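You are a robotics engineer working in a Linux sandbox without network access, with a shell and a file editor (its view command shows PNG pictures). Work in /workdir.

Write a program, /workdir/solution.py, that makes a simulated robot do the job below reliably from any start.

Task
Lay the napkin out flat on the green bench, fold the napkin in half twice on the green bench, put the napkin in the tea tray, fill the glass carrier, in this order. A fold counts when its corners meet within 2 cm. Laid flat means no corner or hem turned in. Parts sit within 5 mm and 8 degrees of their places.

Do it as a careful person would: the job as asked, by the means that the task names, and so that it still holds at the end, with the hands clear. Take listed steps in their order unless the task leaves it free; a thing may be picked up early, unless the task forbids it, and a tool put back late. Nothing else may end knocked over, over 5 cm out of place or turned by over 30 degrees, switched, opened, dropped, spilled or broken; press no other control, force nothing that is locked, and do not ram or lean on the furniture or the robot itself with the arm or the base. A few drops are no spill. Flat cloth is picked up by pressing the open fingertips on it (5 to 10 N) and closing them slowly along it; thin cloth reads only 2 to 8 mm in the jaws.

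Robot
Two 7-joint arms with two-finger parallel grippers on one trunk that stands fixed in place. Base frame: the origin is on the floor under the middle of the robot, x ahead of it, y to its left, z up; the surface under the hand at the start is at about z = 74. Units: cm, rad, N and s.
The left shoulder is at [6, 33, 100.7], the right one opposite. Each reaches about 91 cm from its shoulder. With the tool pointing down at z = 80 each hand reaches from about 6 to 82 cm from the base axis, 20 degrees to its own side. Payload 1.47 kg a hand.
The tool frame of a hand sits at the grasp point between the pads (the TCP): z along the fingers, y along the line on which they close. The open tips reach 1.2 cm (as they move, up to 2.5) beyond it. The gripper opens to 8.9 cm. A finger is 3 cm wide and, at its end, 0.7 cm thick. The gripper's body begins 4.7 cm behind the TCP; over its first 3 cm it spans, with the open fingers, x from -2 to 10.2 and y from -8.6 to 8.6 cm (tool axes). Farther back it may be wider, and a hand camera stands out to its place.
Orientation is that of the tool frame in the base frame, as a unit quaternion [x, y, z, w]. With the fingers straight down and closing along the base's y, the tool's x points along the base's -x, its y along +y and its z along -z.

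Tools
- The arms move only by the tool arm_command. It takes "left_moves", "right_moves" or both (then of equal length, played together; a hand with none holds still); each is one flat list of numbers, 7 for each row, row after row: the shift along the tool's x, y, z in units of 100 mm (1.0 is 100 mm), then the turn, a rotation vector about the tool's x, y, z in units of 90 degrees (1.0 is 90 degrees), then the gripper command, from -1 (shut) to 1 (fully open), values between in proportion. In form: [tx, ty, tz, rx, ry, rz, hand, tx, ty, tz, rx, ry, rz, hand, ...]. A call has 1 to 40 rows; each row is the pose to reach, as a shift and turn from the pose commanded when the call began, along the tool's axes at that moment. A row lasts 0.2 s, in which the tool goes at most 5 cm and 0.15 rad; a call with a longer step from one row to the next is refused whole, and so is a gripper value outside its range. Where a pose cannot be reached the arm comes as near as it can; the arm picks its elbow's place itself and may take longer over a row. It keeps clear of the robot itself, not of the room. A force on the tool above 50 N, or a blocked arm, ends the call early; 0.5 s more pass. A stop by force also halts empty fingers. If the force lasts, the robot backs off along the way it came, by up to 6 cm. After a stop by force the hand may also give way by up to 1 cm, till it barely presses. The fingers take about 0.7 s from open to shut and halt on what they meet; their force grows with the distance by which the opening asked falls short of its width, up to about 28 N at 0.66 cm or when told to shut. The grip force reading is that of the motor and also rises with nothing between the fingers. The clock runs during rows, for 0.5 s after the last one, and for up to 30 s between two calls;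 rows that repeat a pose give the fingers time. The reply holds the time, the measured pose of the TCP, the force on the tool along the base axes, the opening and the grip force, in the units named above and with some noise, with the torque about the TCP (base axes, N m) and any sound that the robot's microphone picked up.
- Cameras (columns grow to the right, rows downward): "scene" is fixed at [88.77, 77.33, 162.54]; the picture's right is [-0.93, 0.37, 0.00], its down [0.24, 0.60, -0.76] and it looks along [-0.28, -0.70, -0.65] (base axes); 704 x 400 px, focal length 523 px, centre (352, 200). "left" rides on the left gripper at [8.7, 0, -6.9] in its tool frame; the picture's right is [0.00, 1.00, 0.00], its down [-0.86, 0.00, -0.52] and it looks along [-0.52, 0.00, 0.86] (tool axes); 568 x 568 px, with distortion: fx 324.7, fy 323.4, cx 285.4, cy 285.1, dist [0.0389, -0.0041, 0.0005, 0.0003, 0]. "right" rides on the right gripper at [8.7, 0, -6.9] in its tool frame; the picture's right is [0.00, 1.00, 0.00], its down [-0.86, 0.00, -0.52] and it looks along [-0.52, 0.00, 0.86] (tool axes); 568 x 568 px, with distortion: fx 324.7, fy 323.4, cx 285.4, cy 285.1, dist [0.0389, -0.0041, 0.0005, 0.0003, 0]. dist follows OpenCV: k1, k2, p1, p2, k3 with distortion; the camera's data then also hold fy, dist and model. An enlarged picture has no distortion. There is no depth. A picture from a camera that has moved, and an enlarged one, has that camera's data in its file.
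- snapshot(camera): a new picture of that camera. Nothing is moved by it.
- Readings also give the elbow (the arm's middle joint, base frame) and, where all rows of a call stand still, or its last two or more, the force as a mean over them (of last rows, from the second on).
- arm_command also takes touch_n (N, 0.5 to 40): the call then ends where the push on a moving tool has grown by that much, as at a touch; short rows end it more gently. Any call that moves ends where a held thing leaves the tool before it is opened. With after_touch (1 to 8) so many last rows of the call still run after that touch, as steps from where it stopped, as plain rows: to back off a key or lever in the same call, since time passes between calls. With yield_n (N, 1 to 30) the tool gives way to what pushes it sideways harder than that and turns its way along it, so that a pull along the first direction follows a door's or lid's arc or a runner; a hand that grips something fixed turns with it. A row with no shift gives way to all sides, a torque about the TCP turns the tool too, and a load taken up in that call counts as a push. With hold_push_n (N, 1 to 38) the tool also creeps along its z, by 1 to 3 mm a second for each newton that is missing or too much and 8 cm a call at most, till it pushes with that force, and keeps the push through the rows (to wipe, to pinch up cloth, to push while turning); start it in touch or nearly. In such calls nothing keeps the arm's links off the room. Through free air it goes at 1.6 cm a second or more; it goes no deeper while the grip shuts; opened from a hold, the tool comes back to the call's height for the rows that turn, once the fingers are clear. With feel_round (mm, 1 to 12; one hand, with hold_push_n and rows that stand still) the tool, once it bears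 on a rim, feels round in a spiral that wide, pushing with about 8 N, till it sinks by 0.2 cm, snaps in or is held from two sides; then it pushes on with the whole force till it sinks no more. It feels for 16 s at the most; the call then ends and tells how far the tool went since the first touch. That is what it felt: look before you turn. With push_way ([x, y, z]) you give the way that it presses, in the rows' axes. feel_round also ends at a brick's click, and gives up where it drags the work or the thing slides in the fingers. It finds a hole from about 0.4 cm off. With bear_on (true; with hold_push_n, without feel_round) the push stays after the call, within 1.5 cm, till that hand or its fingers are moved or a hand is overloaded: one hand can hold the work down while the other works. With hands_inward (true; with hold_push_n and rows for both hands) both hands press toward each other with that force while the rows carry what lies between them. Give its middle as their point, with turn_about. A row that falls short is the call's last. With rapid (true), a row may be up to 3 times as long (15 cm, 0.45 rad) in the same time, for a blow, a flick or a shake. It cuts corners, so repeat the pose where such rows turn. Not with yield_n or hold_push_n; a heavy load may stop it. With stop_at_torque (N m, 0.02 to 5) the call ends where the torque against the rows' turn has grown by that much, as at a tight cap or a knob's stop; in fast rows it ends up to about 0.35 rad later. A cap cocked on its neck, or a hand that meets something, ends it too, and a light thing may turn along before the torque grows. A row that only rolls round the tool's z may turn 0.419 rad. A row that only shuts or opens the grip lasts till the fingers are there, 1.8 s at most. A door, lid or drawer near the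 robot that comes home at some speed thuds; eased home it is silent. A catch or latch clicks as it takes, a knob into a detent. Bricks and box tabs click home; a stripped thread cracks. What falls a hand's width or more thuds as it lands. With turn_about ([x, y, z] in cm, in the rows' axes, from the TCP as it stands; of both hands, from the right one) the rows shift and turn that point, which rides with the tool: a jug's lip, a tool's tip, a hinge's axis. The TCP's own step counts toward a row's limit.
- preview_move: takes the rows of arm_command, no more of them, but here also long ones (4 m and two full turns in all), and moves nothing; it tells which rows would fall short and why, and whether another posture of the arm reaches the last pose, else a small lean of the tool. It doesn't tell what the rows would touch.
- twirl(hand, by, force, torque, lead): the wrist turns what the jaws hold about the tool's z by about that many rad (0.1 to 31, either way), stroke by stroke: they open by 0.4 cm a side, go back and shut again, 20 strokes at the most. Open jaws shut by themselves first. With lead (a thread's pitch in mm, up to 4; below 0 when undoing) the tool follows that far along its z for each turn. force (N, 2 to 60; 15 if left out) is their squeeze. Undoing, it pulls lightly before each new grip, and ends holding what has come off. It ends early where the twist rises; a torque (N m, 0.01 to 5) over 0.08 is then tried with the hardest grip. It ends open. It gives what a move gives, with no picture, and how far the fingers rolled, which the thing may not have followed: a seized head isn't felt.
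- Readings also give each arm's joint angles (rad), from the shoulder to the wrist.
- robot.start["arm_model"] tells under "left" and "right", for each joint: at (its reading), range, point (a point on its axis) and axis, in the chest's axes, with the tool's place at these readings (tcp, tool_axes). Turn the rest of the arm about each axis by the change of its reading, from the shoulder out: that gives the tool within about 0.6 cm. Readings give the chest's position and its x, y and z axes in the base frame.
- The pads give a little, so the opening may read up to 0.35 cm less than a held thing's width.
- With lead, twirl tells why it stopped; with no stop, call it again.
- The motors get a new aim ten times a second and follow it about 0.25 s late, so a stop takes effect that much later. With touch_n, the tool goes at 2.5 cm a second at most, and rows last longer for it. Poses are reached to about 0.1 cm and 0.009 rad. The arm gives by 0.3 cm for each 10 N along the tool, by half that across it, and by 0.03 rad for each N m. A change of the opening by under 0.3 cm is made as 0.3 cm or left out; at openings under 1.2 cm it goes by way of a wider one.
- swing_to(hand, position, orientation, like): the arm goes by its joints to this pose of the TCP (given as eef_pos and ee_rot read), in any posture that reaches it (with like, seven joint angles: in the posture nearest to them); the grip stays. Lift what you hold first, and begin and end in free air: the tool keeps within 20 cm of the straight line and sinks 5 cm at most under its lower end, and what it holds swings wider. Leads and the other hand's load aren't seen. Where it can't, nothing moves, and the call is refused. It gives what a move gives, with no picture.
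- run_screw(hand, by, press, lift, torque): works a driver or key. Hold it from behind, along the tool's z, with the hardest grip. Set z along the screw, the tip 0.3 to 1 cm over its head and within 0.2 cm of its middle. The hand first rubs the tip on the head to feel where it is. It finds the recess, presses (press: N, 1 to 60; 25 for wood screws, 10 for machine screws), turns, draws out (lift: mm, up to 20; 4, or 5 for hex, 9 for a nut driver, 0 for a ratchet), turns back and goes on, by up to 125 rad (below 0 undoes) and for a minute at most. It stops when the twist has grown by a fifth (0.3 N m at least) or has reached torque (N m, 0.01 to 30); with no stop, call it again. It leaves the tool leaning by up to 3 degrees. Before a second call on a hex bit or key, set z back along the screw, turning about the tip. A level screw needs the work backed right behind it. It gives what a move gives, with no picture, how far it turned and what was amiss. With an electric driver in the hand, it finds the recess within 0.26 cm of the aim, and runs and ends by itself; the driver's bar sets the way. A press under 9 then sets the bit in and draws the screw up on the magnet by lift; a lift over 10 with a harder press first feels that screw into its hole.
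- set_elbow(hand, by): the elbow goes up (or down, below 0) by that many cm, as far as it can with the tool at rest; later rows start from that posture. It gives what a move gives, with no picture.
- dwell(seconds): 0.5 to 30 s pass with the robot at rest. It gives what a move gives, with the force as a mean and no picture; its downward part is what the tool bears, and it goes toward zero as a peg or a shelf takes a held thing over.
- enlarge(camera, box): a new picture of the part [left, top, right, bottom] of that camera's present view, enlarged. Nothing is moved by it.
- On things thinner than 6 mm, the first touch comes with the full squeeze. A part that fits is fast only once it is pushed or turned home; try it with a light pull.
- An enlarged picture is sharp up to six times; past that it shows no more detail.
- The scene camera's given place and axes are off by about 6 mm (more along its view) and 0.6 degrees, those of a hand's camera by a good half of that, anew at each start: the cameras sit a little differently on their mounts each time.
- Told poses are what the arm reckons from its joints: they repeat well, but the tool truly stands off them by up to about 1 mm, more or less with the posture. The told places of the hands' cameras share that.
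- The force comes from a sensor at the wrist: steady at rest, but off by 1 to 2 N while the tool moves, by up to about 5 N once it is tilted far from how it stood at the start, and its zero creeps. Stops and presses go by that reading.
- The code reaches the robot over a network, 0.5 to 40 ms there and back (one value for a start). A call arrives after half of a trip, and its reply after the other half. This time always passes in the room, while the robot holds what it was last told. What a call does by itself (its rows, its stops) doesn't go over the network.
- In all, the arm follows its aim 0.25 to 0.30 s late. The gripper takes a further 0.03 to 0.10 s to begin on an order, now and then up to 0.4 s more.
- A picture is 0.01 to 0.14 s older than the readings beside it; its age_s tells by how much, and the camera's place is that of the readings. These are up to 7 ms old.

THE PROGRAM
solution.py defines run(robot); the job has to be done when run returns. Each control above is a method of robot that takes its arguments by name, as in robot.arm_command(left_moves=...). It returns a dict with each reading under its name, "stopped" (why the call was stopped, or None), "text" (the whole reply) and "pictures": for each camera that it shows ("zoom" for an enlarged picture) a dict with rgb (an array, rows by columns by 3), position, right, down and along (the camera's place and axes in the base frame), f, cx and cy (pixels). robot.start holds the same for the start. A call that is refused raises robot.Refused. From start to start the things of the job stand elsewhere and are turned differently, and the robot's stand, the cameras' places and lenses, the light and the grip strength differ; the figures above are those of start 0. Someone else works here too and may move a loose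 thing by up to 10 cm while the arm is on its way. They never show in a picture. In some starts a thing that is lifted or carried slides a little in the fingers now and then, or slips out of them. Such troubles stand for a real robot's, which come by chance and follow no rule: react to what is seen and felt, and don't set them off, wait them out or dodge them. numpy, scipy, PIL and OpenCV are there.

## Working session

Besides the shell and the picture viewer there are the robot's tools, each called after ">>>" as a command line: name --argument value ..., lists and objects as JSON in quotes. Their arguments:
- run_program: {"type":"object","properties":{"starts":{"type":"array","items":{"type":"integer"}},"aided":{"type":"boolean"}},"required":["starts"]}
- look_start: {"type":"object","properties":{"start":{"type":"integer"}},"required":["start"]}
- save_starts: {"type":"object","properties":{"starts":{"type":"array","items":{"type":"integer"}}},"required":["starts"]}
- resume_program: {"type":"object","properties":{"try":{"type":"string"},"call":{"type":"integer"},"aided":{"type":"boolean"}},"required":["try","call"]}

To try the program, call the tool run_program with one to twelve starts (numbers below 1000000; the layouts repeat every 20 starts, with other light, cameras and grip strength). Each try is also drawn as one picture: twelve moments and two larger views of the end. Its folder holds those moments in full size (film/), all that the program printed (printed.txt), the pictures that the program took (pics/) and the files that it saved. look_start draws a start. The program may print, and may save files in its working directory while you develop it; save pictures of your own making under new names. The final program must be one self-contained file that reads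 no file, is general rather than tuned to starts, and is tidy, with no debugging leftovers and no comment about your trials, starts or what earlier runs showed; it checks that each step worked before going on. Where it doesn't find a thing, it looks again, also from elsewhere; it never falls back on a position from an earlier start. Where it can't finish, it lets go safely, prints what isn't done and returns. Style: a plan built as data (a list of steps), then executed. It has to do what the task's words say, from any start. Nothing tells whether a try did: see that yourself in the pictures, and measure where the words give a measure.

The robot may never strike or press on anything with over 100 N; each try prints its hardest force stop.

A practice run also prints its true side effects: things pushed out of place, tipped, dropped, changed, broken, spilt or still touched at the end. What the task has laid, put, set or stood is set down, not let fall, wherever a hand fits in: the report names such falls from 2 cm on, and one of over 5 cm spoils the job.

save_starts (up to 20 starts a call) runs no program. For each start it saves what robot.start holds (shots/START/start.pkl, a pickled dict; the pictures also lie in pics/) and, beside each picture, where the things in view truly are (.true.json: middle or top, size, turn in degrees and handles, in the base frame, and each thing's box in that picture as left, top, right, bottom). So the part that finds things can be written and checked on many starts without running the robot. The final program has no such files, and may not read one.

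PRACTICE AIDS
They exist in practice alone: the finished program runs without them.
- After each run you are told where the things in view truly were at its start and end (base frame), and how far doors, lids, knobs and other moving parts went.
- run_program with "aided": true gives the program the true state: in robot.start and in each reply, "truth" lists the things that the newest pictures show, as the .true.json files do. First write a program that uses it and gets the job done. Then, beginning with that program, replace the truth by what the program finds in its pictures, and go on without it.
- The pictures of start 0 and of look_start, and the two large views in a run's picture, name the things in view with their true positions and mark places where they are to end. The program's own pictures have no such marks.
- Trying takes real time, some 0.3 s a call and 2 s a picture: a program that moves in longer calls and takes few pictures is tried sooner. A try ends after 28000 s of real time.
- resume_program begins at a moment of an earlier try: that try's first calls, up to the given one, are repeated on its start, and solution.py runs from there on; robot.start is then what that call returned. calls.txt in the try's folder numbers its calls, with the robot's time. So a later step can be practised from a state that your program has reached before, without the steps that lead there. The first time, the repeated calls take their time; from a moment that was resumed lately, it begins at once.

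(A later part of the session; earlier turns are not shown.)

```bash
cd /workdir && cat parts/p7_pinch.py parts/p6_bench.py
```

```text
# ---------------------------------------------------------------- pinching cloth
PINCH = 3.2                         # opening of the jaws for a pinch at a corner: a wider pleat turns the hem in
SPREAD = 0.6                        # the jaws open this much wider to draw the pleat flat again
ALONG, INSIDE = 2.2, 1.6            # the middle of that pinch: along one hem, and in from it
LEANS = sorted(range(-42, 43, 7), key=abs)


@dataclass(eq=False)
class Hold:
    """How a hand takes the napkin: its pose with the open fingertips on the cloth."""
    pose: Pose
    cost: float = 0.0
    tip: Tip = None
    way: float = None       # heading of the finger that moves; None if both close on the middle
    trail: float = 0.0      # how far the fingers lean back along the cloth as they lay it down

    @property
    def pleat(self):
        return self.pose.grip / 2

    def outward(self, pose):
        """The way in which the moving finger opens when the hand is at a pose."""
        return np.zeros(2) if self.way is None else unit(self.way + pose.yaw - self.pose.yaw)

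    def with_jaws(self, pose, grip):
        """A pose with the jaws opened or shut."""
        return pose.but(xy=pose.xy + self.outward(pose) * (grip - pose.grip) / 2, grip=grip)

    def raking(self, pose, grip):
        """A pose with the jaws opened or shut and the fingertips as high as before."""
        return self.with_jaws(pose, grip).raised(tip_length(grip) - tip_length(pose.grip))

    def carried_to(self, pose):
        """The hold after the shut hand has carried it to a pose."""
        turn, pose = pose.yaw - self.pose.yaw, self.with_jaws(pose, self.pose.grip)
        tip = replace(self.tip, xy=pose.tip[:2] + turned(self.tip.xy - self.pose.tip[:2], turn),
                      hems=tuple(hem + turn for hem in self.tip.hems))
        return Hold(pose, 0.0, tip, self.way + turn)


class Fingers:
    """Pinches pleats in the napkin, and lets them go again."""

    def __init__(self, arms, bench):
        self.arms, self.bench = arms, bench

    def pressing(self, hand, xy, yaw, grip, leans=LEANS, play=2.0):
        """The most upright hold, if any, with both fingertips on the bench or in the tray and room for the hand."""
        posts, holds, tray = self.bench.posts(), [], self.bench.tray
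        fingers = xy + np.linspace(-0.5, 0.5, 5)[:, None] * (grip + 1.4) * unit(yaw + 90)
        outside = square_distance(fingers, tray[:2], tray[2], TRAY_HALF)
        if outside.min() < 0 and outside.max() > -1:
            return None
        yaw = bearing(hand, xy) + (yaw - bearing(hand, xy)) % 360
        for lean in leans:
            pose = Pose(0, 0, 0, yaw, *(lean * unit(yaw)), grip).over(0, self.bench.surface(xy)).tip_at(xy)
            ends = [pose.but(xy=pose.xy + side * play * unit(yaw + 90)) for side in (1, -1)]
            if len(holds) < 3 and all(within_reach(hand, end) for end in ends + [pose.over(6)]):
                room = min(clearance(pose, posts), distance_from(posts, arm_points(hand, pose)) - 4.5)
                holds.append(Hold(pose, abs(lean) / 20 + 2 * max(0.0, 1.0 - room) if room > 0.25 else np.inf))
        best = min(holds, key=lambda hold: hold.cost, default=None)
        return best if best and np.isfinite(best.cost) else None

    def options(self, hand, tip):
        """The ways for a hand to pinch a tip, with the jaws closing along one of its hems."""
        holds, wider = [], 0.0 if tip.is_corner or tip.missing is not None else 1.3
        for side, turn in itertools.product((0, 1), (90, 270)):
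            hem = tip.hems[side]
            xy = tip.xy + (ALONG + 0.8 * wider) * unit(hem) + INSIDE * unit(hem + 90 - 180 * side)
            hold = self.pressing(hand, xy, hem + 180 + turn, PINCH + wider)
            if hold:
                cost = hold.cost + abs(hold.pose.yaw - 150) / 400 + 2 * tip.cramped[side]
                holds.append(Hold(hold.pose, cost, tip, hem + 180))
        return holds

    def aim(self, hand, hold):
        """The hold corrected by a close look, or None if the cloth is no longer there."""
        if hold.tip.shared is not None:     # the outline may be that of a lower layer
            return hold
        cloth = Cloth(Map(self.arms.look(hand), hold.tip.xy, 12, BENCH + 0.2, cell=0.06))
        trace_cloth(cloth, "aim", [hold.tip.xy, hold.pose.tip[:2]])  # DBG
        if not cloth.found:
            return None
        tips = [tip for tip in cloth.tips() if tip.is_corner
                and norm(tip.xy - hold.tip.xy) < (2.5 if tip.match > 0.9 else 1.2)]
        places = np.array([tip.xy for tip in tips]) if tips else cloth.outline
        shift = places[norm(places - hold.tip.xy).argmin()] - hold.tip.xy
        trace("   aim", hand, shift, [round(t.match, 2) for t in tips])  # DBG
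        if norm(shift) > 2.5:
            return None
        if not tips:        # an edge that stands off the bench shows aside
            shift = shift * (0.0 if hold.tip.is_corner else 0.5)
        aimed = replace(hold, tip=replace(hold.tip, xy=hold.tip.xy + shift),
                        pose=hold.pose.but(xy=hold.pose.xy + shift))
        return aimed if clearance(aimed.pose, self.bench.posts()) > 0.15 else hold

    def approach(self, holds):
        """Bring the hands over their holds."""
        return self.arms.travel({hand: hold.pose.over(5.5) for hand, hold in holds.items()})

    def touch_down(self, poses, thickness=0.05):
        """Set the fingertips on the cloth. Returns the poses that the hands then have, or None."""
        if self.arms.move({hand: pose.raised(1.4) for hand, pose in poses.items()},
                          {**{hand: pose.raised(thickness) for hand, pose in poses.items()}, "step": 0.5}):
            return None
        return {hand: self.arms.pose(hand) for hand in poses}

    def pinch(self, holds):
        """Press the fingertips on the cloth, close them and lift a little. Returns the holds that took."""
        arms, down = self.arms, self.touch_down({hand: hold.pose for hand, hold in holds.items()})
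        if down:
            shut = {hand: holds[hand].with_jaws(pose, 0.0) for hand, pose in down.items()}
            arms.move({**down, "rows": 3}, {**shut, "rows": 4}, hold_push_n=7)
        arms.move({hand: arms.pose(hand).raised(2.5) for hand in holds}, step=1.5)
        trace("   lifted", [arms.width(h) for h in holds])  # DBG
        return self.still_held(holds, 0.1)

    def gather(self, holds):
        """Pinch several layers at once. The jaws shut off the bench, or they would squeeze the lowest one out."""
        arms, down = self.arms, self.touch_down({hand: hold.pose for hand, hold in holds.items()}, 0.25)
        if down:
            arms.move(*({hand: holds[hand].raking(pose, between(pose.grip, 1.8, share)) for hand, pose in down.items()}
                        for share in (0, 0, 0, 0.15, 0.3, 0.45, 0.6, 0.8, 1, 1)), hold_push_n=9)
            trace_gaps("   gathered %s" % [(arms.width(h), arms.force(h)[2]) for h in holds])  # DBG
            arms.move({hand: arms.pose(hand).raised(0.5 + 0.03 * arms.force(hand)[2]) for hand in holds})
            arms.move({hand: arms.pose(hand).but(grip=0.0).over(0.4, self.bench.surface(hold.pose.tip[:2]))
                       for hand, hold in holds.items()})
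            trace_gaps("   shut %s" % [arms.width(h) for h in holds])  # DBG
        return self.still_held(holds)

    def still_held(self, holds, least=0.07):
        """The holds that are firm. The other hands open, lest a thread of the cloth goes along with them."""
        arms = self.arms
        weak = {hand: arms.pose(hand).but(grip=2.0) for hand in holds
                if arms.grip[hand] == 0 and arms.width(hand) <= least}
        if weak:
            arms.move({**weak, "rows": 2})
        return {hand: hold for hand, hold in holds.items() if arms.holds(hand)}

    def iron(self, holds, pull=0.0):
        """Press the pleats on the bench and open the fingers on them, which draws them flat; then pull."""
        arms = self.arms
        arms.move({hand: arms.pose(hand).over(0.1, self.bench.surface(arms.pose(hand).tip[:2])) for hand in holds},
                  step=0.8)
        down = {hand: arms.pose(hand) for hand in holds}
        spread = {hand: hold.with_jaws(down[hand], hold.pose.grip + SPREAD).but(z=down[hand].z - 0.25)
                  for hand, hold in holds.items()}
        pulled = {hand: pose.but(xy=pose.xy + pull * holds[hand].outward(pose)) for hand, pose in spread.items()}
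        arms.move({**down, "rows": 2}, {**spread, "rows": 4}, {**pulled, "step": 0.9}, hold_push_n=4)
        trace("   ironed", [(arms.pose(h).z, arms.force(h)) for h in holds])  # DBG
        arms.move({hand: arms.pose(hand).over(5) for hand in holds}, step=2.0)

    def smooth(self, holds):
        """Open the jaws with the fingertips bearing lightly on the cloth, which draws wide pleats flat."""
        arms, shut = self.arms, {hand: self.arms.pose(hand) for hand in holds}

        def opened(share, height):
            return {hand: holds[hand].with_jaws(pose, share * holds[hand].pose.grip)
                    .over(height - 0.15, self.bench.surface(pose.tip[:2])) for hand, pose in shut.items()}

        arms.move(*({**opened(share, height), "rows": 2, "step": 1.5}
                    for share, height in ((0, 0.4), (0.25, 0.1), (0.5, 0), (0.75, 0), (1, 0), (1, 0))))
        trace("   ironed", [(arms.force(h), arms.pose(h).z) for h in holds])  # DBG
        arms.move({hand: arms.pose(hand).raised(5) for hand in holds}, step=2.0)

    def wipe(self, hand, hold):
        """Hold the cloth down with one finger and wipe along it with the other, till the jaws are open."""
        arms, start = self.arms, hold.raking(hold.pose, 1.3)
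        if arms.travel({hand: start.over(4)}):
            down = self.touch_down({hand: start})
            if down:
                grips = np.interp(range(13), (2, 11), (start.grip, hold.pose.grip))
                arms.move(*({hand: hold.raking(down[hand], grip)} for grip in grips), hold_push_n=6)
            arms.move({hand: arms.pose(hand).raised(3)}, step=1.5)

    def stroke(self, strokes, push=4.0):
        """Press shut fingers on the cloth and slide it, each hand from one place to another."""
        poses = {}
        for hand, (start, end) in strokes.items():
            holds = [self.pressing(hand, start, yaw, 0.0) for yaw in range(0, 360, 30)]
            holds = [hold for hold in holds if hold and clearance(hold.pose.tip_at(end), self.bench.posts()) > 0.25]
            if holds:
                poses[hand] = min(holds, key=lambda hold: hold.cost + abs(hold.pose.yaw - 150) / 100).pose
        trace("   stroke", {h: (strokes[h][1] - strokes[h][0], p.numbers[3:6]) for h, p in poses.items()})  # DBG
        arms = self.arms
        if poses and arms.travel({hand: pose.over(4) for hand, pose in poses.items()}):
            down = self.touch_down(poses)
            if down:
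                arms.move({**down, "rows": 3}, {**{hand: pose.tip_at(strokes[hand][1]) for hand, pose in down.items()},
                                                "step": 0.8}, hold_push_n=push)
                trace("   stroked", [arms.force(h) for h in poses])  # DBG
            arms.move({hand: arms.pose(hand).raised(3) for hand in poses}, step=1.5)

    def give_up(self):
        """Lower whatever cloth is still held as far as there is room, and let it go."""
        arms, low = self.arms, {}
        for hand in filter(arms.holds, HANDS):
            pose, posts = arms.pose(hand), self.bench.posts()
            low[hand] = next((pose.over(height) for height in (1, 3, 6, 10, 15)
                              if clearance(pose.over(height).but(grip=3), posts) > 1), pose)
        if low:
            arms.move(low, step=3.0)
        self.still_held(dict.fromkeys(HANDS), least=OPEN)


# ---------------------------------------------------------------- what stands where
class Bench:
    """Finds the things on the bench and remembers where they were last seen."""

    def __init__(self, arms):
        self.arms = arms
        self.napkin = self.tray = self.carrier = None
        self.glasses = []           # those that stand on the bench
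        self.filled = set()         # the rings of the carrier that hold one
        self.front = 0.0            # x of the bench's front edge
        self.strays = []            # where the last view seemed to show a thing out of place
        self.known = False          # whether all this is up to date

    def posts(self, without=None):
        """Everything that a hand must keep clear of, as upright cylinders."""
        posts = [(*glass, GLASS_RADIUS, GLASS_RIM) for glass in self.glasses if glass is not without]
        posts += [(*ring, FLOOR_RADIUS, RING_HEIGHT + WIRE) for ring in ring_places(self.carrier)]
        posts += [(*ring_places(self.carrier)[ring], GLASS_RADIUS, GLASS_RIM + SEAT) for ring in self.filled]
        posts.append((*self.carrier[:2], 1.5, HANDLE_TOP - 0.3))
        corners = square(self.tray[:2], self.tray[2], TRAY_HALF - 0.4)
        for a, b in zip(corners, np.roll(corners, 1, 0)):
            posts += [(*point, 0.55, TRAY_RIM) for point in np.linspace(a, b, 26)[1:-1]]
        return np.array(posts)

    def surface(self, xy):
        """The height of what lies under a place."""
        return TRAY_FLOOR if square_distance(xy, self.tray[:2], self.tray[2], TRAY_HALF) < 0 else BENCH

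    def view_pose(self, hand, centre, height, yaw):
        """The pose, if any, that has the camera this high over a place and the fingers beside it."""
        for tilt in (16, 22, 10, 4):
            pose = Pose(0, 0, 0, yaw, *(-tilt * unit(yaw)))
            eye = at_height(centre + 0.01 * height * (tilt - 16) * unit(yaw), BENCH + height)
            pose = Pose(*(eye - pose.axes @ CAMERA), yaw, *pose.lean)
            if within_reach(hand, pose):
                return pose
        return None

    def view(self, hand, centre, height, yaws):
        """Look down on a place, from the first of the yaws that the arm reaches, else from nearby."""
        arms, other = self.arms, HANDS[hand == "left"]
        if not arms.holds(other) and norm(arms.pose(other).xy - centre) < 28:
            arms.park(other)
        for back, yaw in itertools.product(sorted(range(27, -13, -3), key=abs), yaws):
            pose = self.view_pose(hand, centre - back * unit(bearing(hand, centre)), height, yaw)
            if pose is None or arms.holds(other) and gap_between({hand: pose, other: arms.pose(other)}) < 6:
                continue
            if arms.travel({hand: pose.but(grip=0.0) if arms.holds(hand) else pose}):
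                return arms.look(hand)
        raise Failure("no view of the bench could be reached")

    def handy_yaws(self, hand, yaws=(90, 180, 270)):
        return sorted(yaws, key=lambda yaw: abs(yaw - self.arms.pose(hand).yaw))

    def survey(self):
        """Find everything from several sides, and from that the errors of the hands' cameras."""
        scene = View(self.arms.robot.start["pictures"]["scene"])
        middle = np.array([50.0, -15.0])
        cloth = Cloth(Map(scene, middle, 45, BENCH + 2, cell=0.25))
        heap = cloth.centre if cloth.found else middle
        tray, carrier = find_tray(scene, middle, 70), find_carrier(scene, middle, 45)
        tray = heap - (0, 30) if tray is None else tray[:2]
        carrier = heap + (0, 30) if carrier is None else carrier[:2]
        trace("scene", heap, tray, carrier)  # DBG
        self.napkin = heap if self.napkin is None else self.napkin
        self.arms.aside["right"] = tray[1] - 4
        beside = np.array([(self.front_in(scene, heap) + carrier[0]) / 2, carrier[1]])
        tour = [("left", beside, 36, 45), ("left", carrier, 24, 150), ("left", beside, 36, 260)]
        turns = self.handy_yaws("right", (70, 270))
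        tour += [("right", tray, 42, turns[0]), ("right", (tray + heap) / 2, 30, 180),
                 ("right", heap + (0, 6), 45, turns[1])]
        search = [("left", np.array([x, y]), 45, 180) for x, y in ((33, 15), (33, 0), (58, 20), (58, 0))]
        search += [("right", np.array([x, y]), 45, 180) for x, y in ((45, -55), (58, -35), (45, -15))]
        views = []
        for count, (hand, centre, height, yaw) in enumerate(tour + search, 1):
            views.append((hand, self.view(hand, centre, height, [yaw, 180])))
            if count >= len(tour) and self.take_stock(views):
                self.known = True
                return
        if self.tray is None:
            raise Failure("the tray or the carrier was not found")
        self.known = True

    def take_stock(self, views):
        """Calibrate the cameras on these views and note what they show. True if nothing is missing."""
        trays, carriers = ([find(view, view.place[:2], 35) for _, view in views] for find in (find_tray, find_carrier))
        trays, carriers = borne_out(trays), borne_out(carriers)
        if trays is None or carriers is None:
            return False
        self.arms.mounts = calibrate([(hand, view, landmarks(view, tray, carrier))
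                                      for (hand, view), tray, carrier in zip(views, trays, carriers)])
        views = [View(view.picture, self.arms.mounts[hand]) for hand, view in views]
        trays, carriers = ([pose for view, rough in zip(views, roughs) if rough is not None
                            and (pose := find(view, rough[:2], 25)) is not None]
                           for find, roughs in ((find_tray, trays), (find_carrier, carriers)))
        if not trays or not carriers:
            return False
        self.tray = trays[0]
        self.note_carrier(carriers[0])
        seen = np.reshape([glass for view in views for glass in find_glasses(view, view.place[:2], 35)
                           if norm(glass - ring_places(self.carrier)).min() > 4.5], (-1, 2))
        self.glasses = []
        for glass in seen:
            same = seen[norm(seen - glass) < 1]
            if len(same) > 1 and all(norm(glass - known) > 4 for known in self.glasses):
                self.glasses.append(same.mean(0))
        self.front = min(self.front_in(view, view.place[:2]) for view in views)
        trace("stock", self.arms.mounts, "rms %.3f" % calibrate.rms, self.tray, self.carrier, self.glasses, self.front)  # DBG
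        return len(self.glasses) + len(self.filled) >= 4

    def front_in(self, view, near):
        """The least x at which a view shows the green bench."""
        chart = Map(view, near, 40, cell=0.5)
        green = ndimage.binary_opening(bare_bench(chart), iterations=2)
        return chart.grid[largest_patch(green, green)][:, 0].min(initial=near[0])

    def note_carrier(self, pose):
        """Note the carrier's pose, with its rings numbered as before. Returns whether it has stayed put."""
        old = pose if self.carrier is None else self.carrier
        self.carrier = np.array([*pose[:2], old[2] + wrap(pose[2] - old[2], 90)])
        return norm(ring_places(self.carrier) - ring_places(old)).max() < 2

    def shows_stray(self, view):
        """Follow the tray in a view. Returns whether it seems to show a glass or the carrier in a new place."""
        near = view.place[:2]
        tray, carrier = find_tray(view, near), find_carrier(view, near, 35)
        if tray is not None and norm(tray[:2] - self.tray[:2]) > 0.6:
            trace("   tray now", tray, self.tray)  # DBG
            self.tray = tray
        known, before = np.vstack([*self.glasses, ring_places(self.carrier)]), self.strays
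        # Seen aslant, the foot of a glass can pass for its mouth.
        self.strays = [glass for glass in find_glasses(view, near, 35)
                       if 1.5 + 0.2 * norm(glass - near) < norm(glass - known).min() < 12]
        if carrier is not None and 1.5 < norm(carrier[:2] - self.carrier[:2]) < 15:
            self.strays.append(carrier[:2])
        if self.strays: trace("   strays", self.strays, near)  # DBG
        if any(norm(place - other) < 1.5 for place in self.strays for other in before):
            raise Moved("a glass or the carrier has been moved")
        return bool(self.strays)

    def see_napkin(self, hand="right", whole=True, height=45.0, z=BENCH + 0.2):
        """The napkin as seen from above, whole if it can be."""
        best = None
        for attempt, shift in enumerate([(0, 0), (0, 0), (8, 0), (-8, 0), (0, -20), (0, 20)]):
            order = np.roll(self.handy_yaws(hand), -attempt)
            view = self.view(hand, self.napkin + shift, height + 3 * min(attempt, 2), order)
            if self.shows_stray(view) and attempt == 0:
                continue
            cloth = Cloth(Map(view, view.place[:2], 40, z, cell=0.2))
            if cloth.found:
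                self.napkin = (cloth.outline.min(0) + cloth.outline.max(0)) / 2
                cloth = Cloth(Map(view, self.napkin, 28, z), self.front + 1.5)
                trace_cloth(cloth)  # DBG
                if cloth.found and (cloth.whole or not whole):
                    return cloth
                if cloth.found and best is not None:
                    return max(best, cloth, key=lambda seen: seen.area)
                best = cloth if cloth.found else None
        raise Failure("the napkin was not found")

    def see_both_ways(self, height, z, aside=(0, 0)):
        """The napkin from above with the hand turned two opposite ways, so that the camera's errors cancel."""
        views = [self.view("right", self.napkin + aside, height, [yaw]) for yaw in self.handy_yaws("right", (90, 270))]
        try:
            for view in views:
                self.shows_stray(view)
        except Moved:
            self.survey()
        cloths = [Cloth(Map(view, self.napkin, 26, z), self.front + 1.5) for view in views]
        if not all(cloth.found for cloth in cloths):
            raise Failure("the napkin is no longer where it lay")
        for cloth in cloths: trace_cloth(cloth, "both")  # DBG
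        return cloths

    def free_spot(self):
        """The centre and turn at which the flat napkin has most room and is well in reach."""
        posts = self.posts()
        nearest = max(32.0, self.front + 3.0) + NAPKIN / 2
        margins = posts[:, 2] + 0.8 * (posts[:, 3] > TRAY_RIM)

        def merit(spot):
            room = (square_distance(posts[:, :2], spot[:2], spot[2], NAPKIN / 2) - margins).min()
            return min(room, 2 + 0.2 * (room - 2)) - 0.1 * (spot[0] - nearest) - 0.04 * abs(spot[2])

        spots = itertools.product(nearest + np.arange(0, 4, 1.5),
                                  np.arange(self.tray[1] + 24, self.tray[1] + 48, 0.25), range(-10, 11, 2))
        spot = max(map(np.array, spots), key=merit)
        return spot[:2], spot[2]
```

```bash
cd /workdir && cat parts/pa_glasses.py parts/p4_things.py
```

```text
# ---------------------------------------------------------------- filling the carrier
GRIP_HEIGHT = GLASS_RIM - 0.6       # height of the TCP when it holds a standing glass
SEAT = 0.4                          # a glass stands this much higher in the carrier
CARRY = GRIP_HEIGHT + 18.0          # at this height the glass is clear of the carrier's handle


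class Loader:
    """Stands the glasses in the rings of the carrier."""

    def __init__(self, arms, bench):
        self.arms, self.bench = arms, bench
        self.taken = None           # the hand that has a glass, and its pose where it took it

    def grip_pose(self, hand, xy, lean, opening, posts, liked):
        """The cheapest pose round a glass at xy, with its price; it is inf if there is none."""
        best = (np.inf, None)
        for yaw in bearing(hand, xy) + np.arange(30, 331, 6):
            pose = Pose(*xy, GRIP_HEIGHT + abs(lean) / 18, yaw, *(lean * unit(yaw)), opening)
            if within_reach(hand, pose) and within_reach(hand, pose.but(z=pose.z + 6)):
                room = clearance(pose.but(z=pose.z + SEAT), posts)
                price = 3 * max(0.0, 1.2 - room) + abs(yaw - liked) / 200 + norm(xy - SHOULDER[hand][:2]) / 50
                if room > 0.15 and price < best[0]:
                    best = (price, pose)
        return best

    def choose(self):
        """The hand, glass and ring for the next move, and the poses at the glass and at the ring."""
        bench, rings = self.bench, ring_places(self.bench.carrier)
        if not bench.glasses:
            raise Moved("no glass was found standing on the bench")
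        ring = max(set(range(4)) - bench.filled, key=lambda ring: rings[ring][0])
        for lean, hand in itertools.product((0, -6, 6, -12, 12, -18, 18, -24, 24), HANDS):
            price, place = self.grip_pose(hand, rings[ring], lean, 6.3, bench.posts(), 180)
            if place is not None:
                price, pick, glass = min(((*self.grip_pose(hand, glass, lean, 7.2, bench.posts(glass), place.yaw),
                                           glass) for glass in bench.glasses), key=lambda entry: entry[0])
                if pick is not None:
                    return hand, glass, ring, pick, place
        raise Failure("no glass and ring are both in reach")

    def load_glass(self):
        hand, glass, ring, pick, place = self.choose()
        trace("glass", hand, glass, ring, pick.numbers, place.numbers)  # DBG
        self.take(hand, glass, pick)
        self.stand(hand, ring, place)

    def make_room(self):
        """Set aside the glasses that the swinging napkin could catch, and the carrier if it leaves no room."""
        bench = self.bench
        for _ in range(6):
            spot = (*bench.free_spot(), NAPKIN / 2)
            glass = min(bench.glasses, key=lambda glass: square_distance(glass, *spot), default=None)
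            room = square_distance(ring_places(bench.carrier), *spot).min() - FLOOR_RADIUS
            trace("rooms", spot, room, [square_distance(g, *spot) - 3 for g in bench.glasses])  # DBG
            if glass is not None and square_distance(glass, *spot) < GLASS_RADIUS + 6.5:
                self.shift_glass(glass)
            elif room < 2.1:
                self.shift_carrier(min(8.0, 2 * (2.9 - room)))
            else:
                return

    def shift_carrier(self, length):
        """Lift the carrier by its handle, set it down farther to the left and look where it stands."""
        arms, bench, carrier = self.arms, self.bench, self.bench.carrier
        glasses, rings = np.reshape(bench.glasses, (-1, 2)), ring_places(carrier)
        shift = max(length * unit(np.arange(30, 121, 10)), key=lambda shift: 0.3 * shift[1]
                    + min(8.5, norm(rings[:, None] + shift - glasses).min(initial=8.5)))
        pose = Pose(*carrier[:2], HANDLE_TOP - 0.3, 90 + wrap(carrier[2], 90), grip=6.0)
        if not arms.travel({"left": pose.raised(8)}) or self.lower("left", pose, 4) > 0.4:
            raise Moved("the hand did not get round the carrier's handle")
        pose = pose.but(grip=0.0)
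        arms.move({"left": pose})
        trace("   handle", arms.width("left"), shift)  # DBG
        if arms.holds("left"):
            goal = pose.but(xy=pose.xy + shift)
            arms.move({"left": pose.raised(0.6)}, {"left": goal.raised(0.6)}, {"left": goal.raised(-0.1)},
                      step=0.5, touch_n=8)
        self.release("left")
        seen = find_carrier(bench.view("left", carrier[:2] + shift, 28, [150, 90]), carrier[:2] + shift, 20)
        trace("   carrier", seen)  # DBG
        if seen is None:
            raise Moved("the carrier is not where it was set down")
        bench.note_carrier(seen)

    def shift_glass(self, glass):
        """Stand a glass on the nearest free place beyond the others."""
        arms, bench = self.arms, self.bench
        posts = bench.posts(glass)
        places = [place for shift in itertools.product(range(-12, 25, 2), range(12, 40, 2))
                  if (place := glass + shift)[0] > bench.front + 6 and 40 < norm(place - SHOULDER["left"][:2]) < 60
                  and (norm(posts[:, :2] - place) - posts[:, 2]).min() > 8]
        price, pose = self.grip_pose("left", glass, 0, 7.2, posts, 90)
        if pose is None or not places:
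            raise Failure("a glass stands in the napkin's way")
        goal = pose.but(xy=min(places, key=lambda place: norm(place - glass)), z=pose.z - 0.5, grip=0.0)
        self.take("left", glass, pose)
        if not arms.travel({"left": self.over("left", goal)}) or self.lower("left", goal, 3) > 2.8:
            raise Failure("a glass could not be set aside")
        self.check_grip("left")
        self.release("left")
        bench.glasses.append(goal.xy)

    def over(self, hand, pose):
        return leant_to_reach(hand, pose.but(z=CARRY))

    def lower(self, hand, pose, touch):
        """Go straight down to a pose till something is felt. Returns how far above it the hand stopped."""
        self.arms.move({hand: pose.but(z=pose.z + 6)}, {hand: pose}, step=1.0, touch_n=touch)
        return self.arms.pose(hand).z - pose.z

    def rise(self, hand):
        pose = self.arms.pose(hand)
        self.arms.move({hand: pose.but(z=max(pose.z, GRIP_HEIGHT + 6))}, {hand: self.over(hand, pose)}, step=2.5)

    def take(self, hand, glass, pose):
        """Look at a glass with the hand turned as it will grip it, so that the camera's errors cancel; lift it."""
        arms, bench = self.arms, self.bench
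        seen = find_glasses(bench.view(hand, glass, 30, [pose.yaw, 180]), glass, 8)
        trace("   seen", seen)  # DBG
        if not any(norm(place - glass) < 1.2 for place in seen):
            raise Moved("a glass is no longer where it stood")
        pose = pose.but(xy=min(seen, key=lambda place: norm(place - glass)))
        if not arms.travel({hand: self.over(hand, pose)}) or self.lower(hand, pose, 4) > 0.4:
            raise Failure("the hand did not get round the glass")
        arms.move({hand: pose.but(grip=0.0)})
        self.taken = hand, pose
        trace("   gripped", arms.width(hand), arms.pose(hand).z)  # DBG
        if not 4.7 < arms.width(hand) < 5.9:
            raise Failure("the glass was not gripped")
        bench.glasses = [other for other in bench.glasses if other is not glass]
        self.rise(hand)

    def check_grip(self, hand):
        trace("   carrying", self.arms.width(hand), self.arms.force(hand))  # DBG
        if self.arms.width(hand) < 4.5:
            raise Moved("a glass slipped from the fingers")

    def stand(self, hand, ring, pose):
        """Lower the glass into a ring till it stands on the carrier's floor, and let it go."""
        arms, bench = self.arms, self.bench
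        self.check_grip(hand)
        carrier = find_carrier(bench.view(hand, bench.carrier[:2], 35, [pose.yaw, 180]), bench.carrier[:2], 20)
        trace("   carrier", carrier)  # DBG
        if carrier is None or not bench.note_carrier(carrier):
            raise Moved("the carrier is no longer where it stood")
        pose = pose.but(xy=ring_places(bench.carrier)[ring], z=pose.z + SEAT - 0.6, grip=0.0)
        if not arms.travel({hand: self.over(hand, pose)}):
            raise Failure("the hand did not get over the carrier")
        short = self.lower(hand, pose, 3)
        trace("   lowered", short, arms.force(hand), arms.pose(hand).xy - pose.xy)  # DBG
        self.check_grip(hand)
        if short > 2.8:
            raise Failure("a glass did not go into its ring")
        self.release(hand)
        bench.filled.add(ring)

    def release(self, hand):
        self.arms.move({hand: self.arms.pose(hand).but(grip=6.3), "rows": 3})
        self.taken = None
        self.rise(hand)

    def give_up(self):
        """Stand a glass that is still held back where it came from."""
        if self.taken:
            hand, pose = self.taken
            if self.arms.holds(hand) and self.arms.pose(hand).z > pose.z + 0.5:
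                self.rise(hand)
                pose = pose.but(z=pose.z - 0.5, grip=0.0)
                self.arms.travel({hand: self.over(hand, pose)})
                self.lower(hand, pose, 3)
            self.release(hand)


# ---------------------------------------------------------------- tray, glasses and carrier in a picture
def edge_points(chart, mask, beside):
    """Points on the edge of a mask, only where it borders on the mask `beside`."""
    edge = mask & ~ndimage.binary_erosion(mask) | ~mask & ndimage.binary_dilation(mask)
    return chart.grid[edge & (chart.distance(beside) < 0.35) & (chart.distance(~chart.seen) > 0.5)]


def bare_bench(chart):
    return ((chart.blur(chart.pale, 0.1) < 0.05) & (chart.blur(chart.blue, 0.1) < 0.12)
            & (chart.light > -0.9) & chart.seen)


def fit_outline(distance, points, guesses, tolerance):
    """The pose (x, y, turn) that puts most points on an outline, and which points these are."""
    guess = min(guesses, key=lambda pose: np.minimum(np.abs(distance(pose, points[::5])), 1).sum())
    for slack in (0.4, 0.4 * tolerance):
        guess = optimize.least_squares(distance, guess, args=(points,), loss="cauchy",
                                       f_scale=slack, x_scale=(1, 1, 8), max_nfev=30).x
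    return np.array([*guess[:2], wrap(guess[2], 90)]), np.abs(distance(guess, points)) < tolerance


def find_tray(view, near, half=40.0):
    """The tray's pose (x, y, turn), or None."""
    def blue_patch(chart):
        mask = (chart.blur(chart.blue - chart.red, 0.1) > 0.36) & chart.seen
        mask = ndimage.binary_opening(mask, iterations=2)
        return largest_patch(mask, mask)

    def distance(pose, points):
        foot, scale = chart.lifted(pose[:2], BENCH)
        rim = square_distance(points, pose[:2], pose[2], TRAY_HALF - TRAY_ROUND)
        base = square_distance(points, foot, pose[2], (TRAY_BASE - TRAY_ROUND) * scale)
        return np.minimum(rim, base) - TRAY_ROUND

    chart = Map(view, near, half, TRAY_RIM, cell=0.25)
    mask = blue_patch(chart)
    if mask.sum() * chart.cell ** 2 < 150:
        return None
    chart = Map(view, chart.grid[mask].mean(0), 24, TRAY_RIM)
    mask = blue_patch(chart)
    points = edge_points(chart, mask, bare_bench(chart))
    if len(points) < 900:
        return None
    centre, _, turn = cv2.minAreaRect(chart.grid[mask].astype(np.float32))
    pose, fitting = fit_outline(distance, points, [np.array([*centre, turn])], 0.5)
    return pose if fitting.mean() > 0.6 else None


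def find_glasses(view, near, half=25.0):
    """The places of the glasses that stand on the bench, the clearest first."""
    chart = Map(view, near, half, GLASS_RIM)
    pale = chart.blur(chart.pale, 0.1)
    solid = ((chart.blur(pale, 0.15) > 0.082) | (chart.blur(chart.blue, 0.15) > 0.15)
             | (chart.light < -0.9) | ~chart.seen)
    clear = chart.distance(solid) > 0.35
    radius = norm(np.stack(np.mgrid[-34:35, -34:35], -1)) * chart.cell - GLASS_RADIUS
    inside, outside = ((np.abs(radius - side) < 0.2).astype(np.float32) for side in (-0.25, 0.25))
    response = cv2.filter2D(np.clip(pale, -0.03, 0.05), -1,
                            inside / inside.sum() - outside / outside.sum())
    peaks = (response == ndimage.maximum_filter(response, 21)) & (response > 0.005)
    shifts = np.stack(np.mgrid[-6:7, -6:7], -1).reshape(-1, 2)
    found = []
    for centre in chart.grid[peaks & (chart.blur(solid, 1.3) < 0.4)]:
        ways = unit(np.arange(0, 360, 5))
        ways = ways[chart.sample(clear, centre + (GLASS_RADIUS + 0.3) * ways) > 0.5]
        if len(ways) < 36:
            continue
        for step in (0.07, 0.015):      # the mouth is paler than the bench round it
            centres = centre + step * shifts
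            inner, outer = (chart.sample(pale, centres[:, None] + (GLASS_RADIUS + side) * ways)
                            for side in (-0.15, 0.15))
            contrast = np.tanh((inner - outer) / 0.03).mean(1)
            centre = centres[contrast.argmax()]
        if contrast.max() > 0.38:
            found.append((contrast.max(), centre))
        find_glasses.scores.append((contrast.max(), centre))  # DBG
    glasses = []
    for _, centre in sorted(found, key=lambda entry: -entry[0]):
        if all(norm(centre - other) > 1.8 * GLASS_RADIUS for other in glasses):
            glasses.append(centre)
    return glasses
find_glasses.scores = []  # DBG


def ring_places(carrier):
    return carrier[:2] + RING_OFFSET * unit(carrier[2] + np.array([45.0, 135.0, 225.0, 315.0]))


def find_carrier(view, near, half=25.0):
    """The carrier's pose (x, y, turn), or None."""
    def steel_in(chart, least):
        tint = chart.blur(chart.red - chart.blue, 0.15)
        return ((chart.blur(chart.pale, 0.05) > least) & (np.abs(tint) < 0.15)
                & (chart.light > -1.0) & chart.seen)

    def distance(pose, points):
        places = ring_places(pose)
        rings, scale = chart.lifted(places, RING_HEIGHT)
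        to_rings = np.abs(norm(points[:, None] - rings) - RING_RADIUS * scale) - WIRE * scale
        to_floors = norm(points[:, None] - places) - FLOOR_RADIUS
        return np.minimum(to_rings, to_floors).min(1)

    chart = Map(view, near, half, cell=0.2)
    steel = steel_in(chart, 0.08) & (chart.blur(chart.red, 0.5) < 0.175)
    lump = chart.blur(steel, 3.5) - chart.blur(~bare_bench(chart) & chart.seen, 9.0)
    if lump.max() < 0.2:
        return None
    centre = chart.grid[np.unravel_index(lump.argmax(), lump.shape)]
    chart = Map(view, centre, 15, BENCH + 0.2, cell=0.08)
    points = edge_points(chart, steel_in(chart, 0.06), bare_bench(chart))
    points = points[norm(points - centre) < 11.5]
    if len(points) < 400:
        return None
    guesses = [np.array([*(centre + shift), turn]) for turn in range(0, 90, 10)
               for shift in itertools.product(np.arange(-3, 3.1, 0.75), repeat=2)]
    pose, fitting = fit_outline(distance, points, guesses, 0.2)
    mouths, scale = chart.lifted(ring_places(pose), GLASS_RIM)
    on_glass = norm(points[:, None] - mouths).min(1) < (GLASS_RADIUS + 0.4) * scale
    find_carrier.last = (chart, points, fitting.mean(), fitting[fitting | ~on_glass].mean())  # DBG
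    return pose if fitting.mean() > 0.42 and fitting[fitting | ~on_glass].mean() > 0.7 else None


def borne_out(poses):
    """Sightings of a thing, with None for those that differ from the newest; None if that stands alone."""
    newest = next((pose for pose in reversed(poses) if pose is not None), None)
    poses = [pose if pose is not None and norm(pose[:2] - newest[:2]) < 2.5 else None for pose in poses]
    return poses if sum(pose is not None for pose in poses) > 1 else None


def landmarks(view, tray, carrier):
    """Points of the tray, the carrier and the glasses that a view shows."""
    points = [at_height(glass, GLASS_RIM) for glass in find_glasses(view, view.place[:2], 35)]
    if carrier is not None:
        points += list(at_height(ring_places(carrier), (BENCH + RING_HEIGHT) / 2))
    if tray is not None:
        points += list(at_height(square(tray[:2], tray[2], TRAY_HALF), TRAY_RIM))
    return np.reshape(points, (-1, 3))


def calibrate(sightings):
    """The errors of both hand cameras that make sightings (hand, view, landmarks) agree."""
    points = np.vstack([marks for _, _, marks in sightings])
    same = ((norm(points[:, None] - points) < 2.8) & (points[:, None, 2] == points[:, 2])).astype(float)
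    same /= same.sum(1, keepdims=True)

    def disagreement(errors):
        mounts = dict(zip(HANDS, errors.reshape(2, 6)))
        places = []
        for hand, view, marks in sightings:
            true = View(view.picture, mounts[hand])
            rays = (marks - view.place) @ view.axes.T @ true.axes
            places.append(true.place + rays * (marks[:, 2:] - true.place[2]) / rays[:, 2:])
        places = np.vstack(places)[:, :2]
        return np.r_[(places - same @ places).ravel() / 0.06, errors / 0.4]

    errors = optimize.least_squares(disagreement, np.zeros(12), loss="soft_l1", f_scale=1.5).x
    calibrate.rms = 0.06 * np.sqrt(np.mean(disagreement(errors)[:-12] ** 2))  # DBG
    return dict(zip(HANDS, errors.reshape(2, 6)))
```

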